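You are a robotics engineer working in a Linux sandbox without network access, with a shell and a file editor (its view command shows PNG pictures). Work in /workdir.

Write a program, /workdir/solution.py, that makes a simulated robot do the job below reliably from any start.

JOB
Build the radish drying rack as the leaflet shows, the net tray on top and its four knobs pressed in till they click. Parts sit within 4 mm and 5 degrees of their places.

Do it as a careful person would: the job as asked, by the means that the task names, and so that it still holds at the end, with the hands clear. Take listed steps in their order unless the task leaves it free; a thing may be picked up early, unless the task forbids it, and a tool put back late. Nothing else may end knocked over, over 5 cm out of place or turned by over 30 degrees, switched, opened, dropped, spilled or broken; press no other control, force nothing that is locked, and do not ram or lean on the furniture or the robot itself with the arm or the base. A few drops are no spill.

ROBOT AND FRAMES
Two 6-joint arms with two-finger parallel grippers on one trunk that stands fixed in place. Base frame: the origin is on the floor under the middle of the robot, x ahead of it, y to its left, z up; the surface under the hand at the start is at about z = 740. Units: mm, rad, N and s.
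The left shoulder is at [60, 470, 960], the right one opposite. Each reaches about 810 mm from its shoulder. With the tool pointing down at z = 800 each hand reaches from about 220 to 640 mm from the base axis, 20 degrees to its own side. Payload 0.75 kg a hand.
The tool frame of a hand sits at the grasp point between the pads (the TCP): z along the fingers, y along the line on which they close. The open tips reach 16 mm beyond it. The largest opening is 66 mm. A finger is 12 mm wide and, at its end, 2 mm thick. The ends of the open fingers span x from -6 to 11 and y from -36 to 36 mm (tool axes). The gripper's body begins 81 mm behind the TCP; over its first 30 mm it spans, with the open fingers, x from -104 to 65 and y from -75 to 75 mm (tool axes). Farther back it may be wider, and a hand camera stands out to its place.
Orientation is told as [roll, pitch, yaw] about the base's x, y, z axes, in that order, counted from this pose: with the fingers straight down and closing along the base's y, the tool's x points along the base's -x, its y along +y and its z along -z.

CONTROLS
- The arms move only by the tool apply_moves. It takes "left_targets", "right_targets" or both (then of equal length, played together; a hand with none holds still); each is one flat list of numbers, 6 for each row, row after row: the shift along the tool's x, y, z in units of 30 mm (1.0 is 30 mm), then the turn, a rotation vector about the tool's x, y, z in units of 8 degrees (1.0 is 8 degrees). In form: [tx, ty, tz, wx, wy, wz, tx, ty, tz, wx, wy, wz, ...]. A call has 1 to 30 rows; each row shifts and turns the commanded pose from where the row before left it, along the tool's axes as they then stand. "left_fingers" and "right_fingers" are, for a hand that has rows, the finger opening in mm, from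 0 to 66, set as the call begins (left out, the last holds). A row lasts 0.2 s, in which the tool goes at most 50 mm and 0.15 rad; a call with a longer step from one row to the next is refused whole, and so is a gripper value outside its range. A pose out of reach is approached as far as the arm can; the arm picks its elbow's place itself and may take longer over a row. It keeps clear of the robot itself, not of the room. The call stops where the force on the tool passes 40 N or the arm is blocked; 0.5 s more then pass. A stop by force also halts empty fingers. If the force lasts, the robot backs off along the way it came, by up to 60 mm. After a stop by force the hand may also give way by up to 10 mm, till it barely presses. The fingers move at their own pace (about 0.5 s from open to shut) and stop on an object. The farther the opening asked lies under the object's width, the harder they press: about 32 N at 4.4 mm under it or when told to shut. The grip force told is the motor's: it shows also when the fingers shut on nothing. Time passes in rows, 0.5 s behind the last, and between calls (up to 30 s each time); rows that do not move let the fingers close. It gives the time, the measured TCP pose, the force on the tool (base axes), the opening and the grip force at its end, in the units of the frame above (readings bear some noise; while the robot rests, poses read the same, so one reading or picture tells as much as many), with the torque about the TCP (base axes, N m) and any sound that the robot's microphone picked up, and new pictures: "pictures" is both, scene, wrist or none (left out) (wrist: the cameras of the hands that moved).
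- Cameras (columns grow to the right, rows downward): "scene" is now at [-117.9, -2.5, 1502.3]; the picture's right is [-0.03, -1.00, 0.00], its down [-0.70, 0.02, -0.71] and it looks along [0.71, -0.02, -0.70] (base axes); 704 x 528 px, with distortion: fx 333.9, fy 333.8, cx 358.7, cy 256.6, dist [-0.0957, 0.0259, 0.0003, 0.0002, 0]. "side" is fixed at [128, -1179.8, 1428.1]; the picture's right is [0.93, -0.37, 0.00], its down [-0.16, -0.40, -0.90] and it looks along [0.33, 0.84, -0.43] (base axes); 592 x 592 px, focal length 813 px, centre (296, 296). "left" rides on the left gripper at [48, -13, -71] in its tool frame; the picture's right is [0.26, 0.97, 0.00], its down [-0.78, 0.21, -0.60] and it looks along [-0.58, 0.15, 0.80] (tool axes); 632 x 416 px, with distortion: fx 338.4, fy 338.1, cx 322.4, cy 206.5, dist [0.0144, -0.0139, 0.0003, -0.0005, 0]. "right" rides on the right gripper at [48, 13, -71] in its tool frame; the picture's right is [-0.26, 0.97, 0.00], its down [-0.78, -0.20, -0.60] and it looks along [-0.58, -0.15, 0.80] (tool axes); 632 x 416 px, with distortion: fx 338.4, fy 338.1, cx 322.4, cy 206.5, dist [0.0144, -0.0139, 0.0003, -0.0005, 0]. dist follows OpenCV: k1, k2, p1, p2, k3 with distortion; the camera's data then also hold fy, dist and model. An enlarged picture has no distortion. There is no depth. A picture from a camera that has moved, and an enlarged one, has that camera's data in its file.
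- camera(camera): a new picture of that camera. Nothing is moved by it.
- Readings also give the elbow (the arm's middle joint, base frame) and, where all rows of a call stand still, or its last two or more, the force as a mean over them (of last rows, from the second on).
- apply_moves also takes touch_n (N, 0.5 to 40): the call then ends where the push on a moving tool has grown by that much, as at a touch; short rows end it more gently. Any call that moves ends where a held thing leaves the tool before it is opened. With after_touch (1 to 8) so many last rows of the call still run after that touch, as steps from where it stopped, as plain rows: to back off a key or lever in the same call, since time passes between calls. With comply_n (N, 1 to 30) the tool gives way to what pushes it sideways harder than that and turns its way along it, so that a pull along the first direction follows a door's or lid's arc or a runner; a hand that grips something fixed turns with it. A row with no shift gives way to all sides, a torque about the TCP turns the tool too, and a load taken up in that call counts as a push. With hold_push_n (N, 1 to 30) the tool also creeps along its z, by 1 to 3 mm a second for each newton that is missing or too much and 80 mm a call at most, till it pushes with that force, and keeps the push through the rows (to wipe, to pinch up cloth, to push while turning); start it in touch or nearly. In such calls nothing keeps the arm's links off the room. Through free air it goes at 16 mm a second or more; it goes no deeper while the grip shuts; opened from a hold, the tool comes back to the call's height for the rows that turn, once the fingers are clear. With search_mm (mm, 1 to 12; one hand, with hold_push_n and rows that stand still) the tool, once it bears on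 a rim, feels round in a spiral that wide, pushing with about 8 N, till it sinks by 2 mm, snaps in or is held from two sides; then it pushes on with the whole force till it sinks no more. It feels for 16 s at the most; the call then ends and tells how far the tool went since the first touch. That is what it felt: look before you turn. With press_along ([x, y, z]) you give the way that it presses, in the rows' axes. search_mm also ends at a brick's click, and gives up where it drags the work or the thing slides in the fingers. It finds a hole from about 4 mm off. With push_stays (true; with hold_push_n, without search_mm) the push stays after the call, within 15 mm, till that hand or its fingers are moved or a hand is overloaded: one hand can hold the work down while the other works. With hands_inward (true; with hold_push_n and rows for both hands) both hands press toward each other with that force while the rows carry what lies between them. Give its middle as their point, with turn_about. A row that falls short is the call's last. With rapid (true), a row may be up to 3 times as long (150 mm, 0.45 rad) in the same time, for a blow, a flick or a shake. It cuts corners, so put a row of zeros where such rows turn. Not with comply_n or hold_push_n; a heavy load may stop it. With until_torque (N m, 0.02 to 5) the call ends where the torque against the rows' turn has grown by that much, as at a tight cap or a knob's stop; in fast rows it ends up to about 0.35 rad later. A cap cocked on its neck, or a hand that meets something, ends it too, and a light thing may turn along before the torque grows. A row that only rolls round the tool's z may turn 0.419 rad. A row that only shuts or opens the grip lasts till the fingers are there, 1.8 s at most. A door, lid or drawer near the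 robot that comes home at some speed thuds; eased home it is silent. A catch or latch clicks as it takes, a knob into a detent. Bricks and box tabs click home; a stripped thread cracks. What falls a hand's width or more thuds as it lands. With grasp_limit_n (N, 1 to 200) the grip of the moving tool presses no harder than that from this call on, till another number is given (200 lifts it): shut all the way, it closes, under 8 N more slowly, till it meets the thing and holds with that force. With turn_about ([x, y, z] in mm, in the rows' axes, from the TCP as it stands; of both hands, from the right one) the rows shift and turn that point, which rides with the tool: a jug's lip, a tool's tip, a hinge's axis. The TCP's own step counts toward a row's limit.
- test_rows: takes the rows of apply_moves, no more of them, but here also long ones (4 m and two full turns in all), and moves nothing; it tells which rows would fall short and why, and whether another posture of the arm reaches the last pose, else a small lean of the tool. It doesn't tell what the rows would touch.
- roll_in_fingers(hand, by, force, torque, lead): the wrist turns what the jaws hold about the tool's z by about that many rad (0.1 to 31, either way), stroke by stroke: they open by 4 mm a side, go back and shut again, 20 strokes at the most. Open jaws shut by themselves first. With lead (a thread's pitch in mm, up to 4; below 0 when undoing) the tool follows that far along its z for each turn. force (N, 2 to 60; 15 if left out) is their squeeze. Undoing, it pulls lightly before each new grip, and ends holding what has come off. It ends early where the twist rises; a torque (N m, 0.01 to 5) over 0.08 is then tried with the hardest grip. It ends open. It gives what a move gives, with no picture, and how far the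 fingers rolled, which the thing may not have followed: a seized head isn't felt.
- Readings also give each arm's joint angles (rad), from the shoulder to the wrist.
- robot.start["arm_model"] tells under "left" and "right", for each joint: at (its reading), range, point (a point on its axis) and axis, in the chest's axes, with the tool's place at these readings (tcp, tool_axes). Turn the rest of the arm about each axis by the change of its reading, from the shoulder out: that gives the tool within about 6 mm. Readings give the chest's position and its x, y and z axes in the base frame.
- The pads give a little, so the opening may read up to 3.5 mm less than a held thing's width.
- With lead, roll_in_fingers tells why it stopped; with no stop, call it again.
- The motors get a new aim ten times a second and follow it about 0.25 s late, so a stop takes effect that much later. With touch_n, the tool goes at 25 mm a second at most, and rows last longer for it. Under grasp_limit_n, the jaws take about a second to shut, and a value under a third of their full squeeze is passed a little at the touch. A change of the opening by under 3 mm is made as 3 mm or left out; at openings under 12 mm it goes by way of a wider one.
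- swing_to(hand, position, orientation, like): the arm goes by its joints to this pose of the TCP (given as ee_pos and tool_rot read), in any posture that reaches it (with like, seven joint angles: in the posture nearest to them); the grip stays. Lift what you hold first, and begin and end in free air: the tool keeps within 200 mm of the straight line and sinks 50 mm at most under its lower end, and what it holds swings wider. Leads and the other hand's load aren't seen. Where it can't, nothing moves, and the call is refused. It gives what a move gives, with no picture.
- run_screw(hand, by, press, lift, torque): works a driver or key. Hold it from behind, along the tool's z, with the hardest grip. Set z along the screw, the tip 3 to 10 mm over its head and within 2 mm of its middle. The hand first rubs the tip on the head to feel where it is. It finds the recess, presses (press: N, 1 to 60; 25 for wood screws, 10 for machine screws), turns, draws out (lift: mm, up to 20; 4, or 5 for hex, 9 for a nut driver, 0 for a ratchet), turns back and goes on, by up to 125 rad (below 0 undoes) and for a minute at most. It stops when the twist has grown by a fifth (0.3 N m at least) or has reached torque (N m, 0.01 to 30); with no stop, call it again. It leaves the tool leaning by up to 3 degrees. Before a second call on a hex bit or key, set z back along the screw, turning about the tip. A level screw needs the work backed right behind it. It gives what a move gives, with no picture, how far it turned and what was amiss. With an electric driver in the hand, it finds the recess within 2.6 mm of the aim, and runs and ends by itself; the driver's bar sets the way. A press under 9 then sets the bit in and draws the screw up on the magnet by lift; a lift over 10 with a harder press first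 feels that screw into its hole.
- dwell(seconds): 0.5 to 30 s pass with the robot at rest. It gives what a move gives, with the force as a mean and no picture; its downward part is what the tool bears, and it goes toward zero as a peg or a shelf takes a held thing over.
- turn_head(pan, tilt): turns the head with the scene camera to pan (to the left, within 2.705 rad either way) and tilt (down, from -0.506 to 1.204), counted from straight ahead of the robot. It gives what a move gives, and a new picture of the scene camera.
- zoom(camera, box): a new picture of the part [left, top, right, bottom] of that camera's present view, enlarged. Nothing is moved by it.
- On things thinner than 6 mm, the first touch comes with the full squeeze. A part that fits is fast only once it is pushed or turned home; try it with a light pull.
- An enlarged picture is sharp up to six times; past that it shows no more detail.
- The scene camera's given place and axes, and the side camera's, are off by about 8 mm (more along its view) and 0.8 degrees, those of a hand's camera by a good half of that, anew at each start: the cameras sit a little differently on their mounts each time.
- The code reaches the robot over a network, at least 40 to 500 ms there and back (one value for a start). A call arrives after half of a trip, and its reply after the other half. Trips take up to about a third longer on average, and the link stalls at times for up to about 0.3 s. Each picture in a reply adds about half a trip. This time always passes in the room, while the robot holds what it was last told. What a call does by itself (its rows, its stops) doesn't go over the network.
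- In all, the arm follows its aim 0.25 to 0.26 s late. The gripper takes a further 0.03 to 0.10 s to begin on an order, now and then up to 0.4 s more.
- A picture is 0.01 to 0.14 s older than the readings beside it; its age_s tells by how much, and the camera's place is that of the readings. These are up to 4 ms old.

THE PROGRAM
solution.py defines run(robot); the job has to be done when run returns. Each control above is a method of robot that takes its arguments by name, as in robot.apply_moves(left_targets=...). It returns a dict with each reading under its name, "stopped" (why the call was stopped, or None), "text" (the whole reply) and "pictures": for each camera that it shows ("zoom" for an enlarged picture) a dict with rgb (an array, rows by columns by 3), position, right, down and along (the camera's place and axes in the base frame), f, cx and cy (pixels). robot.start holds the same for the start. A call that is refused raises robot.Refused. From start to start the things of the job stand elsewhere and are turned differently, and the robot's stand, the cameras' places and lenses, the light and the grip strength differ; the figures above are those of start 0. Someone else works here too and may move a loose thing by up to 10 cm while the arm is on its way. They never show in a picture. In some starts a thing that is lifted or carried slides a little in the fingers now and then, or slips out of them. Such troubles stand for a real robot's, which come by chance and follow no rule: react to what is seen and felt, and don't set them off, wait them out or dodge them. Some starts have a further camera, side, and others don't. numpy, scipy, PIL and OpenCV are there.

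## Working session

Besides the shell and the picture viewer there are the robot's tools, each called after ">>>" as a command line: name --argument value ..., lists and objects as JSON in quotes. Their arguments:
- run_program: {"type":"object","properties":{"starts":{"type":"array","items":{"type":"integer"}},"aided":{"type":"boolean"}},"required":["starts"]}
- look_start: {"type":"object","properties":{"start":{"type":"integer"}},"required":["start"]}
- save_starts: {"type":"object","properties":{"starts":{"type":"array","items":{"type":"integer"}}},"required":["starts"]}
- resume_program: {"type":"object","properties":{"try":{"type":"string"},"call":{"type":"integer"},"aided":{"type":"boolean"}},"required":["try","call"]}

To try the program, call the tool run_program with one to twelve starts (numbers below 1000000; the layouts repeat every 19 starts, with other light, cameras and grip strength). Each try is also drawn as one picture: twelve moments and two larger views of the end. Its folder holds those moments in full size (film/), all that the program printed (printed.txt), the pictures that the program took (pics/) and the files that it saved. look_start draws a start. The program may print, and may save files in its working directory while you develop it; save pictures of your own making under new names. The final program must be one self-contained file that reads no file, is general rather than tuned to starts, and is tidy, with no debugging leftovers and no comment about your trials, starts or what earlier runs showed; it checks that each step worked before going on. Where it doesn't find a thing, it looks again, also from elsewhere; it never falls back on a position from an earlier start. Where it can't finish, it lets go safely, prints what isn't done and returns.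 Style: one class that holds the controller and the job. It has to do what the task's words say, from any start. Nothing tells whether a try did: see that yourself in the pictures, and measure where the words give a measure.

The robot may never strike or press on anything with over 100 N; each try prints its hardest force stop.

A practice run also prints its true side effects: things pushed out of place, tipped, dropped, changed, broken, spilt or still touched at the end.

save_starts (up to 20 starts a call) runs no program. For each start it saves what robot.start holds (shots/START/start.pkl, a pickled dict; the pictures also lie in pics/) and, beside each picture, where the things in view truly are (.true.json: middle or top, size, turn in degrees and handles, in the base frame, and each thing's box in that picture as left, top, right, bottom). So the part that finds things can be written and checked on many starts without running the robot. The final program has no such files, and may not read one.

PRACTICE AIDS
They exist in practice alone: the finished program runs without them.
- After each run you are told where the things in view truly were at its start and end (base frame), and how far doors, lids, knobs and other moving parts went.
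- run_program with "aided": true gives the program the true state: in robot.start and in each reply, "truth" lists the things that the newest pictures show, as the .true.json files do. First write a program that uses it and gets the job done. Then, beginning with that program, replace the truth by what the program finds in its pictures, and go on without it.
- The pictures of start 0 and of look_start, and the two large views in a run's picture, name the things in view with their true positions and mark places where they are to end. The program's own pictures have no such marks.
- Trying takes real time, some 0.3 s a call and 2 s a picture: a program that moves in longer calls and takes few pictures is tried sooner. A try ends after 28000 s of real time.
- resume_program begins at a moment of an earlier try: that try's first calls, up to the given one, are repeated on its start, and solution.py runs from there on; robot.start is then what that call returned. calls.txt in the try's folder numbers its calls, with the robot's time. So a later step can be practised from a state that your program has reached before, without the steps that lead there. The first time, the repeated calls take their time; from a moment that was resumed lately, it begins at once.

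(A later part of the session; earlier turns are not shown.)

```bash
cd /workdir && wc -l src/*.py && cat src/0_head.py && sed -n 1,330p src/h_job.py
```

```text
   19 src/0_head.py
  105 src/a_geometry.py
  125 src/b_shapes.py
  242 src/c_vision.py
  136 src/d_parts.py
  206 src/dd_search.py
  166 src/e_arms.py
   80 src/f_room.py
  179 src/g_plans.py
  677 src/h_job.py
 1935 total
"""Builds the radish drying rack: drip tray, posts, slatted tray, posts, net tray, knobs.

The parts are found by fitting their shapes to the edges in the pictures. Lengths are in mm,
angles in rad unless a name or a note says degrees.
"""

import contextlib
import itertools
from types import SimpleNamespace

import cv2
import numpy as np
from scipy.optimize import least_squares
from scipy.spatial import ConvexHull, KDTree
from scipy.spatial.transform import Rotation

TABLE_Z = 740.0


# ---------------------------------------------------------------- the job

STEPS = [("drip tray", "drip tray"), ("lower posts", "post"), ("slatted tray", "slatted tray"),
         ("upper posts", "post"), ("net tray", "net tray"), ("knobs", "knob")]  # name, kind of part
PATIENCE = 5  # troubles in a row
WORKTOP = [(x, y, TABLE_Z) for x in (190, 800) for y in (-760, 760)] + [(600, 0, 1000)]
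SITES = [pose((x, y, TABLE_Z), about_z(turn)) for x in range(440, 561, 20) for y in range(-260, 261, 15)
         for turn in np.radians(np.arange(0, 180, 15))]
LOOKOUTS = [(520, 330, -1.4), (330, 200, -0.3), (330, 420, 0.3), (560, 260, -0.7)]  # x, y, heading on the left side
TRAY_LOOKOUTS = [(20, 190, 0, 0, 0), (-110, 150, 0, 28, 0), (-20, 170, 0, 15, 80), (0, 190, 0, 30, 160),
                 (-20, 170, 0, 15, -80), (-40, 170, 1.3, 25, 0), (-40, 170, -1.3, 25, 0)]  # ahead, up, turn, tilt, roll
FULL_GRIP, LIGHT_GRIP = 200, 3  # N
STROKE = 4.5  # the fingers slide this far down a seated post
LEANS = {"post": 2.0, "knob": 2.5} | dict.fromkeys(TRAYS, 1.5)  # degrees; a part that leans more is wedged
KNOB_PROUD = 2.3  # a knob that has not clicked stands this much above its seat


class RackBuilder:
    """Drives both arms and builds the rack. A step that goes wrong raises RuntimeError."""

    def __init__(self, robot):
        self.robot = robot
        self.arms = [make_arm("left"), make_arm("right")]
        self.head, self.head_picture = frame(np.eye(4)), None
        self.lens = frame(np.eye(4), self.head)
        self.things, self.fence, self.table = [], np.zeros((0, 3)), None
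        self.awkward, self.clicked, self.snapped = [], set(), False
        self.site, self.surveyed, self.calibrated = None, False, False
        self.step, self.setbacks = 0, 0
        self.read(robot.start)
        for arm in self.arms:
            arm.aim = arm.q.copy()

    # ------------------------------------------------------------ moving

    def read(self, reply):
        heard = str(reply.get("heard", ""))
        self.snapped |= "snap" in heard
        self.surveyed &= "thud" not in heard
        for arm in self.arms:
            turn = Rotation.from_euler("xyz", reply[f"{arm.name}_tool_rot"]).as_matrix() @ TOOL_DOWN
            arm.q = backward(pose(reply[f"{arm.name}_ee_pos"] - arm.shoulder, turn))
            arm.width = reply[f"{arm.name}_gripper_width"]
            arm.force = np.array(reply[f"{arm.name}_ft_force"])
            arm.hand.T = hand_pose(arm, arm.q)
            for side, finger in zip((-1, 1), arm.fingers):
                finger.T = pose((0, side * arm.width / 2, 0))

    def send(self, arm, aims, opening=None, **options):
        """Takes the commanded pose through these joint aims."""
        aims = [q for a, b in zip([arm.aim] + aims, aims) for q in joint_line(a, b, 48, eased=False)]
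        if opening is not None:
            options[f"{arm.name}_fingers"] = opening
        for first in range(0, len(aims), 30):
            batch = aims[first:first + 30]
            options[f"{arm.name}_targets"] = rows_between([arm.aim] + batch).ravel().tolist()
            reply = self.robot.apply_moves(**options)
            self.read(reply)
            halted = reply["stopped"] or "out of reach" in reply["text"]
            arm.aim = arm.q.copy() if halted else batch[-1]
            if halted:
                arm.way, arm.sag = np.zeros(6), np.zeros(6)
            if arm.held and arm.width < WIDTHS[arm.held.kind] / 2:
                self.things.remove(arm.held)
                lost, arm.held = arm.held, None
                raise RuntimeError(f"the {lost.kind} slipped out of the {arm.name} hand")
            if halted:
                raise RuntimeError(f"the {arm.name} arm stopped: {reply['stopped'] or 'out of reach'}")
        return reply

    def drive(self, arm, path, **options):
        """Moves the joints along a path through free air, each aimed ahead by its friction."""
        q, aims = arm.q, []
        for goal in path:
            arm.way = np.where(np.abs(goal - q) > 1e-4, np.sign(goal - q), arm.way)
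            q = goal
            aims.append(aim_for(arm, q))
        self.send(arm, aims, **options)
        arm.sag += 0.5 * (q - arm.q)

    def slide(self, arm, point, goal, step=5.0, height_weight=1.0):
        """Takes a point of the hand straight to goal. The command only shifts, as small turns get lost."""
        start, first = carry(arm.hand.T, point), arm.q
        q, aims = arm.q, [arm.aim]
        count = int(np.linalg.norm(goal - start) / step) + 1
        for place in np.linspace(start, goal, count + 1)[1:]:
            aim = backward(shifted(forward(aims[-1]), shift_for(arm, q, arm.way, point, place, height_weight)))
            if aim is None:
                raise RuntimeError(f"the {arm.name} arm cannot reach")
            aim = aims[-1] + wrap(aim - aims[-1])
            moved, arm.way = give_way(arm.way, aim - aims[-1], friction(arm, q))
            q = q + moved
            aims.append(aim)
        self.send(arm, aims[1:])
        unforeseen = (np.abs(q - first) < 1e-4) & (np.abs(arm.q - first) > 0.002)
        arm.way = np.where(unforeseen, np.sign(arm.q - first), arm.way)

    def settle(self, arm, point, goal, height=1.5, tries=5):
        """Brings a point of the hand onto goal, in height to within height; gives how far it stays above."""
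        for _ in range(tries):
            miss = goal - carry(arm.hand.T, point)
            if np.hypot(*miss[:2]) < 0.7 and abs(miss[2]) < height:
                break
            self.slide(arm, point, goal, 12, 0.7 / height)
        return (carry(arm.hand.T, point) - goal)[2]

    def lift(self, arm, point, by):
        """Raises a point of the hand straight up, the first part of the way with care."""
        start = carry(arm.hand.T, point)
        for height in (5, 11, by, by):
            if carry(arm.hand.T, point)[2] < start[2] + height - 3:
                self.slide(arm, point, start + height * UP, 4)

    def square_up(self, arm, T, tolerance):
        """Turns the hand to T, first a little aside so that the last turn is large enough to be followed."""
        for _ in range(4):
            miss = rotation_vector(T[:3, :3] @ arm.hand.T[:3, :3].T)
            if np.linalg.norm(miss / np.radians(tolerance)) < 1:
                break
            goal = self.reach(arm, T)
            arm.sag += arm.aim - aim_for(arm, arm.q)
            self.drive(arm, [goal + (0, -0.004, 0, 0, 0.03, 0), goal])

    def reach(self, arm, T):
        q = joints_for(arm, T)
        if q is None:
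            raise RuntimeError(f"the {arm.name} arm cannot reach")
        return q

    def points(self, *left_out):
        return obstacles([thing for thing in self.things if thing not in left_out], self.fence)

    def travel(self, arm, T, **options):
        """Takes the hand to T, clear of everything."""
        arm.slack = np.eye(4)
        path = route(arm, self.reach(arm, T), self.points(arm.held))
        if path is None:
            raise RuntimeError(f"there is no free way for the {arm.name} arm")
        self.drive(arm, path, **options)

    def visit(self, arm, T):
        """Takes the empty hand to a lookout; tells whether there was room for it."""
        q = joints_for(arm, T, 0.05)
        if q is None or clearance(arm, q, self.points(), 66) < SAFE_GAP + 5:
            return False
        self.travel(arm, T, opening=66)
        return True

    def spread_fingers(self, arm, opening):
        self.send(arm, [arm.aim] * 2, opening=opening)

    def grip(self, arm, force=FULL_GRIP):
        self.send(arm, [arm.aim] * 2, opening=0, grasp_limit_n=force)

    def park(self, *arms):
        """Takes the arms out of each other's way and out of the head's view."""
        for arm in arms:
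            T = pose((330, 640 * arm.side, 1060), leaning(0.56 * arm.side, 0))
            if arm.held:
                T = hand_pose(arm, raised(arm, np.r_[0.56 * arm.side, arm.q[1:]], 1060, 0))
            if np.linalg.norm(place_of(arm.hand) - T[:3, 3]) < 40:
                continue
            if route(arm, self.reach(arm, T), self.points(arm.held)) is None:
                self.drive(arm, joint_line(arm.q, raised(arm, arm.q, place_of(arm.hand)[2] + 70, 0), 15))
            self.travel(arm, T)

    def make_way(self, arm):
        self.park(*(other for other in self.arms if other is not arm))

    # ------------------------------------------------------------ seeing

    def hand_view(self, arm):
        return make_view(self.send(arm, [arm.aim], pictures="wrist")["pictures"][arm.name], arm.camera)

    def head_view(self, points, lens):
        """A sharp view of the region round the points, put together from enlarged pictures."""
        picture = self.head_picture
        local = carry(inverse(self.head.T), points)
        pixels = picture["f"] * local[:, :2] / local[:, 2:] + (picture["cx"], picture["cy"])
        (left, top), (right, bottom) = np.clip([pixels.min(0) - 6, pixels.max(0) + 6], 0, picture["rgb"].shape[1::-1])
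        cuts = np.linspace(left, right, int(0.7 * (right - left) / (bottom - top)) + 2)
        boxes = [(max(left, a - 4), top, min(right, b + 4), bottom) for a, b in zip(cuts, cuts[1:])]
        tiles = [self.robot.zoom(camera="scene", box=[int(v) for v in box])["pictures"]["zoom"] for box in boxes]
        return make_view(stitch(tiles), lens)

    def turn_head(self, pan):
        self.head_picture = self.robot.turn_head(pan=pan, tilt=0.85)["pictures"]["scene"]
        self.head.T = camera_pose(self.head_picture)

    def calibrate_head(self):
        """Finds how the scene camera sits on its mount from the trays, which lie flat and are of known size."""
        self.turn_head(0.0)
        self.lens.T = np.eye(4)
        view, trays = balance(self.head_view(WORKTOP, self.lens)), []
        table = table_cells(view)[1]
        for kind in TRAYS[::-1]:
            tray = part(kind, seek_tray(view, trays, table, kind, 0))
            if agreement(fit([view], [tray], [(tray, spread(6, (1, 1, 3)))])[0])[0] > 0.55:
                trays.append(part(kind, pose((*tray.T[:2, 3], TABLE_Z), about_z(bearing(tray.T[:, 0])))))
        for _ in range(2):
            fit([view], trays, [(self.lens, spread(8, 0.8))] + [(t, leeway(t, 15, 3)) for t in trays], search=False)

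    def missing(self, kind):
        return COUNTS[kind] - len(of_kind(self.things, kind))

    def gather(self, view, hands):
        """Adds the posts and knobs that lie about in a view, as far as any are missing."""
        for kind in ("knob", "post"):
            for _ in range(self.missing(kind)):
                self.things += find_stray(view, self.things + hands, self.table, kind)

    def survey(self):
        """Finds all parts anew, and what else stands on the table."""
        self.park(*self.arms)
        held = [arm.held for arm in self.arms if arm.held]
        for pan in (0.0, 0.15, -0.15):
            self.turn_head(pan)
            view = balance(self.head_view(WORKTOP, self.lens))
            bare, table = table_cells(view)
            things = find_kit(view, table, [kind for kind in TRAYS if not of_kind(held, kind)])
            lacking = [kind for kind in TRAYS + ["board"] if len(of_kind(things + held, kind)) < COUNTS[kind]]
            if not lacking:
                break
        else:
            raise RuntimeError(f"the {lacking[0]} is not to be seen")
        foreign = clutter(view, things, bare)
        self.things, self.table, self.fence = things + held, table & ~foreign, fence_round(foreign)
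        self.gather(view, [])
        if not held:
            self.search_closely()
        self.awkward = [thing for thing in of_kind(self.things, "post", "knob") if thing.parent is None]
        self.surveyed = True

    def search_closely(self):
        """Looks with the hand cameras, from several sides, for posts and knobs that the head cannot see."""
        for arm, (x, y, heading) in itertools.product(self.arms, LOOKOUTS):
            if self.calibrated and (self.missing("post") > 0 or self.missing("knob") > 0):
                self.make_way(arm)
                if self.visit(arm, pose((x, y * arm.side, 1050), leaning(heading * arm.side, 0))):
                    view = self.hand_view(arm)
                    fit([view], self.things + arm.fingers, [(arm.hand, spread(3, 0.6))], wanted=self.things)
                    self.gather(balance(view), arm.fingers)

    def calibrate_arm(self, arm, tray):
        """Finds where the camera sits on the hand, and the arm's errors, from pictures of a tray."""
        arm.sightings, arm.errors = [], np.zeros(18)
        heading = bearing(place_of(tray) - arm.shoulder)
        near = max(0.0, np.linalg.norm((place_of(tray) - arm.shoulder)[:2]) - 500)
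        for ahead, height, turn, tilt, roll in TRAY_LOOKOUTS:
            place = place_of(tray) + about_z(heading) @ (ahead - near, 0, height)
            if not self.visit(arm, pose(place, leaning(heading + turn, tilt, roll))):
                continue
            view = self.hand_view(arm)
            if not arm.sightings:
                for doubt in (spread((3, 3, 6), 0.4), spread(1, 0.3)):
                    fit([view], arm.fingers, [(arm.camera, doubt)])
            doubt = spread(*((14, 3.5), (8, 2.5), (5, 1.5))[min(len(arm.sightings), 2)])
            groups, left = fit([view], self.things + arm.fingers, [(arm.hand, doubt)], wanted=self.things)
            share, count = agreement(groups)
            if share > 0.7 and count > 60:
                arm.sightings.append((arm.q, arm.hand.T, left[0] + spread(0.5, 0.12)))
                learn_errors(arm)
            arm.hand.T = hand_pose(arm, arm.q)

    def calibrate(self):
        """Calibrates the head, then each arm over its nearest tray; again if that was moved meanwhile."""
        self.park(*self.arms)
        self.calibrate_head()
        self.survey()
        arms = self.arms
        for _ in range(3):
            trays = [min(of_kind(self.things, *TRAYS), key=lambda t: np.linalg.norm(place_of(t) - arm.shoulder))
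                     for arm in arms]
            for arm, tray in zip(arms, trays):
                self.make_way(arm)
                self.calibrate_arm(arm, tray)
            self.survey()
            arms = [arm for arm, tray in zip(arms, trays) if len(arm.sightings) < 4
                    or np.linalg.norm(place_of(of_kind(self.things, tray.kind)[0]) - place_of(tray)) > 3]
            if not arms:
                self.calibrated = True
                return self.search_closely()
        raise RuntimeError(f"the {arms[0].name} arm could not be calibrated")

    def check_hold(self, arm, view):
        """Sees how the load sits in the fingers; it may have slid or turned between them."""
        thing, hold, results = arm.held, arm.held.T, []
        for handicap, doubt in ((0, spread(2, 2)), (0.06, spread((7, 1.5, 7), (2, 12, 2)))):
            thing.parent, thing.T = frame(np.eye(4), arm.hand), hold
            groups, _ = fit([view], self.things + arm.fingers, [(thing.parent, doubt)], wanted=[thing])
            attach(thing, arm.hand)
            results.append((agreement(groups)[0] - handicap, thing.T))
        thing.T = max(results, key=lambda result: result[0])[1]

    def look(self, arm, target, play=1.0):
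        """Corrects from fresh pictures where the hand, its load and a target are; play scales the target's own doubt."""
        views = [self.hand_view(arm)]
        if arm.held:
            self.check_hold(arm, views[0])
        if target is None:
            return
        root = lineage(target)[-1]
        group = family(self.things, root)
        wanted, free = list(group), [(arm.hand, spread(1.5, 0.4)), (root, leeway(root, 5, 2))]
        if target is not root:
            free.append((target, play * spread((0.6, 0.6, 0.4), (0.4, 0.4, 0.3) if target.kind in TRAYS else (1.5, 1.5, 0))))
        if arm.held and arm.held.kind in TRAYS:
            lens = frame(np.eye(4), self.lens)
            views.append(self.head_view(skins([target, arm.held]), lens))
            wanted.append(arm.held)
            free += [(lens, spread(2, 0.1)), (arm.held, spread(0.5, 0.3))]
        groups, _ = fit(views, self.things + arm.fingers + [arm.body], free, wanted)
        if agreement(groups, group)[0] < 0.5 or agreement(groups, [target])[0] < 0.4:
            raise RuntimeError(f"the {target.kind} is not where it was")
        arm.slack = inverse(modelled_pose(arm, arm.q, arm.errors)) @ arm.hand.T

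    # ------------------------------------------------------------ handling

    def plan(self, thing, goal):
        for arm in self.arms:
            arm.slack = np.eye(4)
        points = self.points(thing)
        return best_move(takings(self.arms, thing, points), goal, points, min(1.0, 0.4 * self.setbacks))

    def seize(self, arm, thing, hold):
        """Grips a thing so that it has the pose hold in the hand."""
        self.travel(arm, world(thing) @ inverse(hold) @ pose(-BACK_OFF * UP), opening=opening_for(part(thing.kind, hold)))
        self.look(arm, thing)
        T = world(thing) @ inverse(hold)
        self.square_up(arm, T @ pose((5 - BACK_OFF) * UP), 1.2)
```

```bash
cd /workdir && sed -n 330,680p src/h_job.py
```

```text
        self.square_up(arm, T @ pose((5 - BACK_OFF) * UP), 1.2)
        self.slide(arm, TCP, carry(T, -20 * UP), 10)
        self.slide(arm, TCP, T[:3, 3] + 2 * UP, 7)
        self.settle(arm, TCP, T[:3, 3], 1.0, 3)
        self.grip(arm)
        if not -3.5 < arm.width - WIDTHS[thing.kind] < 1.5 + 11 * abs(hold[1, 2]):
            raise RuntimeError(f"the {arm.name} hand did not get hold of the {thing.kind}")
        thing.origin, arm.held, self.snapped = world(thing), thing, False
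        self.awkward = [other for other in self.awkward if other is not thing]
        attach(thing, arm.hand)

    def release(self, arm, seat, T):
        """Lets go of the load, which then has the pose T in the frame of seat, and draws the hand back."""
        thing, arm.held = arm.held, None
        if thing:
            opening, thing.parent, thing.T = opening_for(thing), seat, T
            self.spread_fingers(arm, opening)
            self.slide(arm, TCP, carry(arm.hand.T, -BACK_OFF * UP), 10)

    def lower(self, arm, seat, goal, lean):
        """Brings the load gently down to goal in the seat's frame; tells whether it sits there within lean degrees."""
        thing = arm.held
        tray = thing.kind in TRAYS

        def target(height):
            return shifted(world(frame(goal, seat)), height * UP)

        def sink(height, *limits):
            return self.settle(arm, carry(thing.T, foot(thing)), carry(target(height), foot(thing)), *limits)

        self.square_up(arm, target(HOVER - 2) @ inverse(thing.T), (0.5, 0.5, 0.25) if tray else 0.5)
        self.slide(arm, carry(thing.T, foot(thing)), carry(target(17), foot(thing)), 4)
        sink(15)
        if seat is None:
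            sink(9, 0.8, 3)
            for height in (5, 2.5, 0, -2.5):
                if sink(height, 0.8, 3) > 1.2:
                    break
            return True
        if tray:
            self.look(arm, seat)
            sink(15)
        if all(sink(height, 0.8, 3) < 4 for height in (9, 6, 3)):
            sink(0.5, 0.8, 3)
            self.look(arm, seat)
            if thing.kind == "post":
                thing.T = inverse(arm.hand.T) @ in_socket(world(thing), target(0))
            if angle_between(world(thing)[:3, 2], target(0)[:3, 2]) < lean:
                if not tray:  # in a light grip the part rights itself; let go while wedged, it would jump out
                    self.grip(arm, LIGHT_GRIP)
                if thing.kind == "post":
                    sink(-STROKE, 1.5, 4)
                    return True
                if sink(-0.6, 0.8, 2) < 2.3:
                    return True
                self.grip(arm)
        self.lift(arm, carry(thing.T, foot(thing)), HOVER - (world(thing) - target(0))[2, 3])
        return False

    def leave(self, arm, seat, goal):
        """Leaves the load at goal, a pose in the frame of seat (None: on the table), and checks that it sits there."""
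        thing = arm.held
        for lean in LEANS[thing.kind] * np.linspace(1, 1.4, 5):
            arm.slack, hold = np.eye(4), thing.T
            T = best_leaving(arm, thing.kind, hold, world(frame(goal, seat)), self.points(thing))[1]
            if T is None:
                raise RuntimeError(f"the {thing.kind} cannot be set down as it is held")
            goal = inverse(world(frame(np.eye(4), seat))) @ T @ hold
            self.travel(arm, shifted(T, HOVER * UP))
            self.look(arm, seat)
            if angle_between(hold[:3, 2], thing.T[:3, 2]) < 5 and self.lower(arm, seat, goal, lean):
                break
        else:
            raise RuntimeError(f"the {thing.kind} does not go into its place")
        self.release(arm, seat, goal)
        self.look(arm, thing, 4.0)
        off = inverse(goal) @ thing.T
        if seat and (np.linalg.norm(off[:3, 3]) > 3 or angle_between(off[:3, 2], UP) > (2 if thing.kind in TRAYS else 4)):
            attach(thing, None)

    def move(self, plan, seat, goal):
        if plan.cost == np.inf:
            raise RuntimeError("a part cannot be brought to its place")
        arm, thing = plan.arm, plan.thing
        self.make_way(arm)
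        if not arm.held:
            self.seize(arm, thing, plan.hold)
            self.lift(arm, carry(thing.T, foot(thing)), HOVER)
            self.look(arm, None)
        self.leave(arm, seat, goal)

    def press(self, knob):
        """Presses a knob down with the shut fingers, ever harder, till it clicks."""
        points, options = self.points(knob), []
        for arm, tilt in itertools.product(self.arms, range(0, 57, 8)):
            arm.slack = np.eye(4)
            top = carry(world(knob), KNOB_HEAD * UP)
            poses = [pose(top) @ spin @ pose(turn=leaning(0, tilt)) @ pose(-FINGERTIP) for spin in SPINS]
            cost, T = best_station(arm, poses, points, None)
            options.append((cost + tilt / 25 + np.linalg.norm(place_of(arm.hand) - top) / 2000, arm, T))
        _, arm, T = min(options, key=lambda option: option[0])
        if T is None:
            raise RuntimeError("a knob cannot be reached from above")
        self.make_way(arm)
        self.travel(arm, shifted(T, HOVER * UP), opening=30)
        self.look(arm, knob, 2.0)
        self.grip(arm)
        top = carry(world(knob), KNOB_HEAD * UP)
        self.slide(arm, FINGERTIP, top + 5 * UP, 4)
        self.settle(arm, FINGERTIP, top + 2 * UP, 1.0)
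        aims, motion, trim = [arm.aim], jacobian(arm.q), np.zeros(3)
        for push in np.arange(4, 52, 3.5):
            aims.append(aims[0] - push * motion[2] / STIFFNESS + np.linalg.inv(motion)[:, :3] @ trim)
            self.send(arm, aims[-1:])
            trim += 0.7 * (top - carry(arm.hand.T, FINGERTIP)) * (1, 1, 0)
            if self.snapped or arm.force[2] > 35.5:
                break
        self.send(arm, aims[::-1])
        self.lift(arm, FINGERTIP, HOVER)
        if not self.snapped:
            raise RuntimeError("a knob does not click")
        self.snapped = False

    # ------------------------------------------------------------ building

    def loose(self, kind):
        """The parts of a kind that are not in the rack: one that is in a hand, or else all."""
        held = of_kind([arm.held for arm in self.arms if arm.held], kind)
        return held or [thing for thing in of_kind(self.things, kind) if lineage(thing)[-1].kind != TRAYS[0]]

    def choose_site(self, base, knob_cost):
        """A pose for the rack that both arms reach well, if possible where its base stands now."""
        knobs, trays = self.loose("knob"), of_kind(self.things, *TRAYS)
        around = np.r_[self.fence, skins(of_kind(self.things, "board", *TRAYS[1:]))]
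        around = around[np.unique(np.round(around[:, :2] / 6), axis=0, return_index=True)[1]]
        options = [(0.0, base.T)] + [(1.5, T) for T in SITES]
        options = [(cost + site_cost(self.arms, T, around), T) for cost, T in options]
        ways = {tray.kind: takings(self.arms, tray, self.points(tray, *knobs)) for tray in trays}
        points, best = self.points(*knobs, *trays), (np.inf, None)
        for cost, T in sorted(options, key=lambda option: option[0]):
            if cost >= best[0]:
                break
            track = sweep(base.T, T, 20)
            cost += sum(knob_cost for knob in knobs if in_the_way(track, skins([knob]), 12))
            if cost >= best[0] or in_the_way(track, around, 8):
                continue
            for more in building_costs(self.arms, T, {k: ways[k] for k in TRAYS[T is base.T:]}, points):
                cost += max(0, more - 3)
                if cost >= best[0]:
                    break
            else:
                best = (cost, T)
        if best[1] is None:
            raise RuntimeError("there is no room for the rack")
        return best[1]

    def free_spots(self, thing, later):
        """Spots on the table for a thing: in reach, in view and clear of the present and the later things."""
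        others, eye = [other for other in self.things + later if other is not thing], place_of(self.lens)
        spots = PLAN[::5, ::5][~grown(~self.table, 50)[::5, ::5]]
        room = KDTree(obstacles(others, self.fence)[:, :2]).query(spots)[0]
        spots = np.c_[spots, np.full(len(spots), TABLE_Z)]
        seen = cast(others, eye, unit(spots + 10 * UP - eye))[3] < 0
        reach = np.min([np.linalg.norm((spots - arm.shoulder)[:, :2], axis=1) for arm in self.arms], axis=0)
        order = np.abs(reach - 400) / 100 + 100 / (room + 1) + np.linalg.norm(spots - place_of(thing), axis=1) / 400
        spots = [spots[k] for k in np.argsort(order) if room[k] > 45 and seen[k] and reach[k] < 620]
        while spots:
            yield spots[0]
            spots = [spot for spot in spots if np.linalg.norm(spot - spots[0]) > 90]

    def lay_aside(self, thing, goals, later, cost):
        """Lays a post or knob where it can be taken to a goal at less than this cost, among the later things."""
        now, then = self.points(thing), obstacles([other for other in later if other is not thing], self.fence)
        ways = takings(self.arms, thing, now, makeshift=True)
        for T in (T for spot in self.free_spots(thing, later) for T in resting_poses(thing.kind, spot)):
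            plan = best_move(ways, T, now)
            onward = takings(self.arms, part(thing.kind, T), then) if plan.cost < np.inf else []
            if any(best_move(onward, goal, then).cost < cost for goal in goals):
                self.move(plan, None, T)
                return True
        return False

    def put_back(self, arm):
        """Leaves a hand's load out of the way: a post in a board, a tray where it was, or else on a free spot."""
        thing, points = arm.held, self.points(arm.held)
        spots, posts = list(self.free_spots(thing, [])), skins(of_kind(self.things, "post"))
        poses = [T for spot in spots for T in resting_poses(thing.kind, spot)]
        poses += [set_down(thing.kind, pose(spot) @ spin @ pose(turn=world(thing)[:3, :3]))
                  for spot in spots for spin in SPINS[::3]]
        if thing.kind in TRAYS:
            poses = [T for T in [thing.origin] + poses if gap_around(T, points) > 3]
        options = [(None, T) for T in poses]
        if thing.kind == "post" and self.setbacks <= PATIENCE:
            options[:0] = [(board, pose(hole)) for board in of_kind(self.things, "board") for hole in HOLES
                           if np.linalg.norm(posts - carry(world(board), hole), axis=1).min() > 20]
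        for seat, goal in options:
            if best_leaving(arm, thing.kind, thing.T, world(frame(goal, seat)), points)[0] < np.inf:
                return self.leave(arm, seat, goal)
        raise RuntimeError(f"there is no place to put the {thing.kind} down")

    def clear_site(self):
        """Lays aside one knob or stray post that the rack would cover, hide or put out of reach; tells if it did."""
        base, eye = of_kind(self.things, TRAYS[0])[0], place_of(self.lens)
        track = [part(TRAYS[0], T) for T in sweep(base.T, self.site, 40)[1:-1]]
        for thing in list(self.awkward):
            built = rack(self.site, len(TRAYS) - (thing.kind == "post"))
            later = built + track + of_kind(self.things, "board", "knob")
            goals = [world(built[-1]) @ pose(corner) for corner in CORNERS]
            points = obstacles([other for other in later if other is not thing], self.fence)
            hidden = cast(built, eye, unit(place_of(thing) - eye)[None])[3][0] >= 0
            ways = [] if hidden else takings(self.arms, thing, points)
            if any(best_move(ways, goal, points).cost < FAIR_COST + 1 for goal in goals):
                self.awkward.remove(thing)
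            elif self.lay_aside(thing, goals, later, FAIR_COST):
                return True
        return False

    def set_base(self, base):
        """Slides the drip tray to where the rack can be built; at full reach it is too heavy to lift."""
        self.site = self.choose_site(base, np.inf)
        if self.site is base.T:
            return
        points = self.points(base)
        plan = best_slide(takings(self.arms, base, points), self.site, points)
        if plan.cost == np.inf:
            raise RuntimeError("the drip tray cannot be brought to its place")
        arm, self.surveyed = plan.arm, False
        self.make_way(arm)
        self.seize(arm, base, plan.hold)
        try:
            track = [T @ inverse(base.T) for T in sweep(world(base), self.site, 7)]
            self.drive(arm, [self.reach(arm, shifted(T, 3 * UP)) for T in track])
            self.settle(arm, TCP, track[-1][:3, 3], 1.5, 2)
        finally:
            self.release(arm, None, pose((*place_of(base)[:2], TABLE_Z), about_z(bearing(world(base)[:, 0]))))

    def delay(self, thing, shoulder):
        """Orders posts or knobs: stray ones first, then those that bar the way to a knob, then the nearest."""
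        barring = any(np.linalg.norm(place_of(other) - place_of(thing)) < 130 for other in self.awkward)
        return np.linalg.norm(place_of(thing) - shoulder) + 1000 * (thing.parent is not None) - 150 * barring

    def fill_corner(self, tray, corners):
        """Puts a post or knob into one of these corners of a tray, or lays one ready for that."""
        kind, options = fastener(tray), []
        for corner in corners:
            goal = pose(corner + KNOB_PROUD * (kind == "knob") * UP)
            shoulder = self.arms[not any(corner is left for left in ordered_corners(tray)[:2])].shoulder
            for thing in sorted(self.loose(kind), key=lambda t: self.delay(t, shoulder)):
                plan = self.plan(thing, world(tray) @ goal)
                if plan.cost < FAIR_COST:
                    return self.move(plan, tray, goal)
                options.append((plan, goal))
        if not options:
            raise RuntimeError(f"a {kind} is not to be found")
        plan, goal = min(options, key=lambda option: option[0].cost)
        for thing in self.loose(kind) if plan.cost > FAIR_COST + 3 else []:
            if self.lay_aside(thing, [world(tray) @ pose(c) for c in corners], self.things, min(plan.cost - 2, 2 * FAIR_COST)):
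                return
        self.move(plan, tray, goal)

    def stack(self, below):
        """Sets the next tray on the four posts."""
        tray = self.loose(TRAYS[TRAYS.index(below.kind) + 1])[0]
        self.move(self.plan(tray, world(below) @ pose(TIER * UP)), below, pose(TIER * UP))
        self.surveyed &= tray.parent is None

    def fasten(self, tray, seats):
        """Presses the next knob that stands in the top tray; tells whether one was waiting."""
        self.clicked &= {k for k, knob in enumerate(seats) if knob}
        for k, knob in enumerate(seats):
            if knob and k not in self.clicked:
                self.press(knob)
                self.clicked.add(k)
                self.surveyed &= len(self.clicked) < len(seats)
                return True
        return False

    def advance(self):
        """Does the next thing that the leaflet asks for; tells whether anything was left to do."""
        if not self.calibrated:
            self.calibrate()
        if not self.surveyed:
            self.survey()
        base = of_kind(self.things, TRAYS[0])[0]
        built, top = family(self.things, base), top_tray(self.things, base)
        tier, corners = TRAYS.index(top.kind), ordered_corners(top)
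        seats = [standing_in(built, top, corner) for corner in corners]
        empty = [corner for corner, thing in zip(corners, seats) if not thing]
        if len(built) == 1 and (self.site is None or not same_stand(self.site, world(base))):
            self.site = self.choose_site(base, 0.3)
        settled = len(built) > 1 or same_stand(self.site, world(base))
        self.site = world(base) if settled else self.site
        self.step = min(1 + 2 * tier + (not empty), len(STEPS) - 1) if settled else 0
        due = STEPS[self.step][1]
        for arm in self.arms:
            if arm.held:
                if arm.held.kind != due or not empty and due == "knob" or self.setbacks > PATIENCE - 2:
                    self.put_back(arm)
                    return True
                break
        else:
            if self.fasten(top, seats) if due == "knob" else self.clear_site():
                return True
        if not settled:
            self.set_base(base)
        elif empty:
            self.fill_corner(top, empty)
            self.surveyed &= len(empty) > 1 or due == "knob"
        elif due in TRAYS:
            self.stack(top)
        else:
            return False
        return True

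    def get_clear(self):
        """Opens the empty hands and takes the arms away."""
        for arm in self.arms:
            if not arm.held and arm.width < 27:
                self.spread_fingers(arm, 40)
        self.park(*self.arms)

    def work(self):
        """Builds the rack; after each trouble it looks at everything again."""
        trouble = "it takes too many steps"
        for _ in range(70):
            try:
                if self.setbacks and not self.surveyed:
                    self.get_clear()
                if not self.advance():
                    print("The rack is built and its four knobs have clicked.")
                    return
                self.setbacks = 0
            except (RuntimeError, self.robot.Refused) as error:
                self.surveyed, self.setbacks = False, self.setbacks + 1
                if self.setbacks > PATIENCE:
                    trouble = error
                    break
        for arm in self.arms * 2:
            with contextlib.suppress(RuntimeError, self.robot.Refused):
                if arm.held:
                    self.put_back(arm)
        with contextlib.suppress(RuntimeError, self.robot.Refused):
            self.get_clear()
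        print(f"Not done: {', '.join(name for name, _ in STEPS[self.step:])} ({trouble}).")


def run(robot):
    RackBuilder(robot).work()
```

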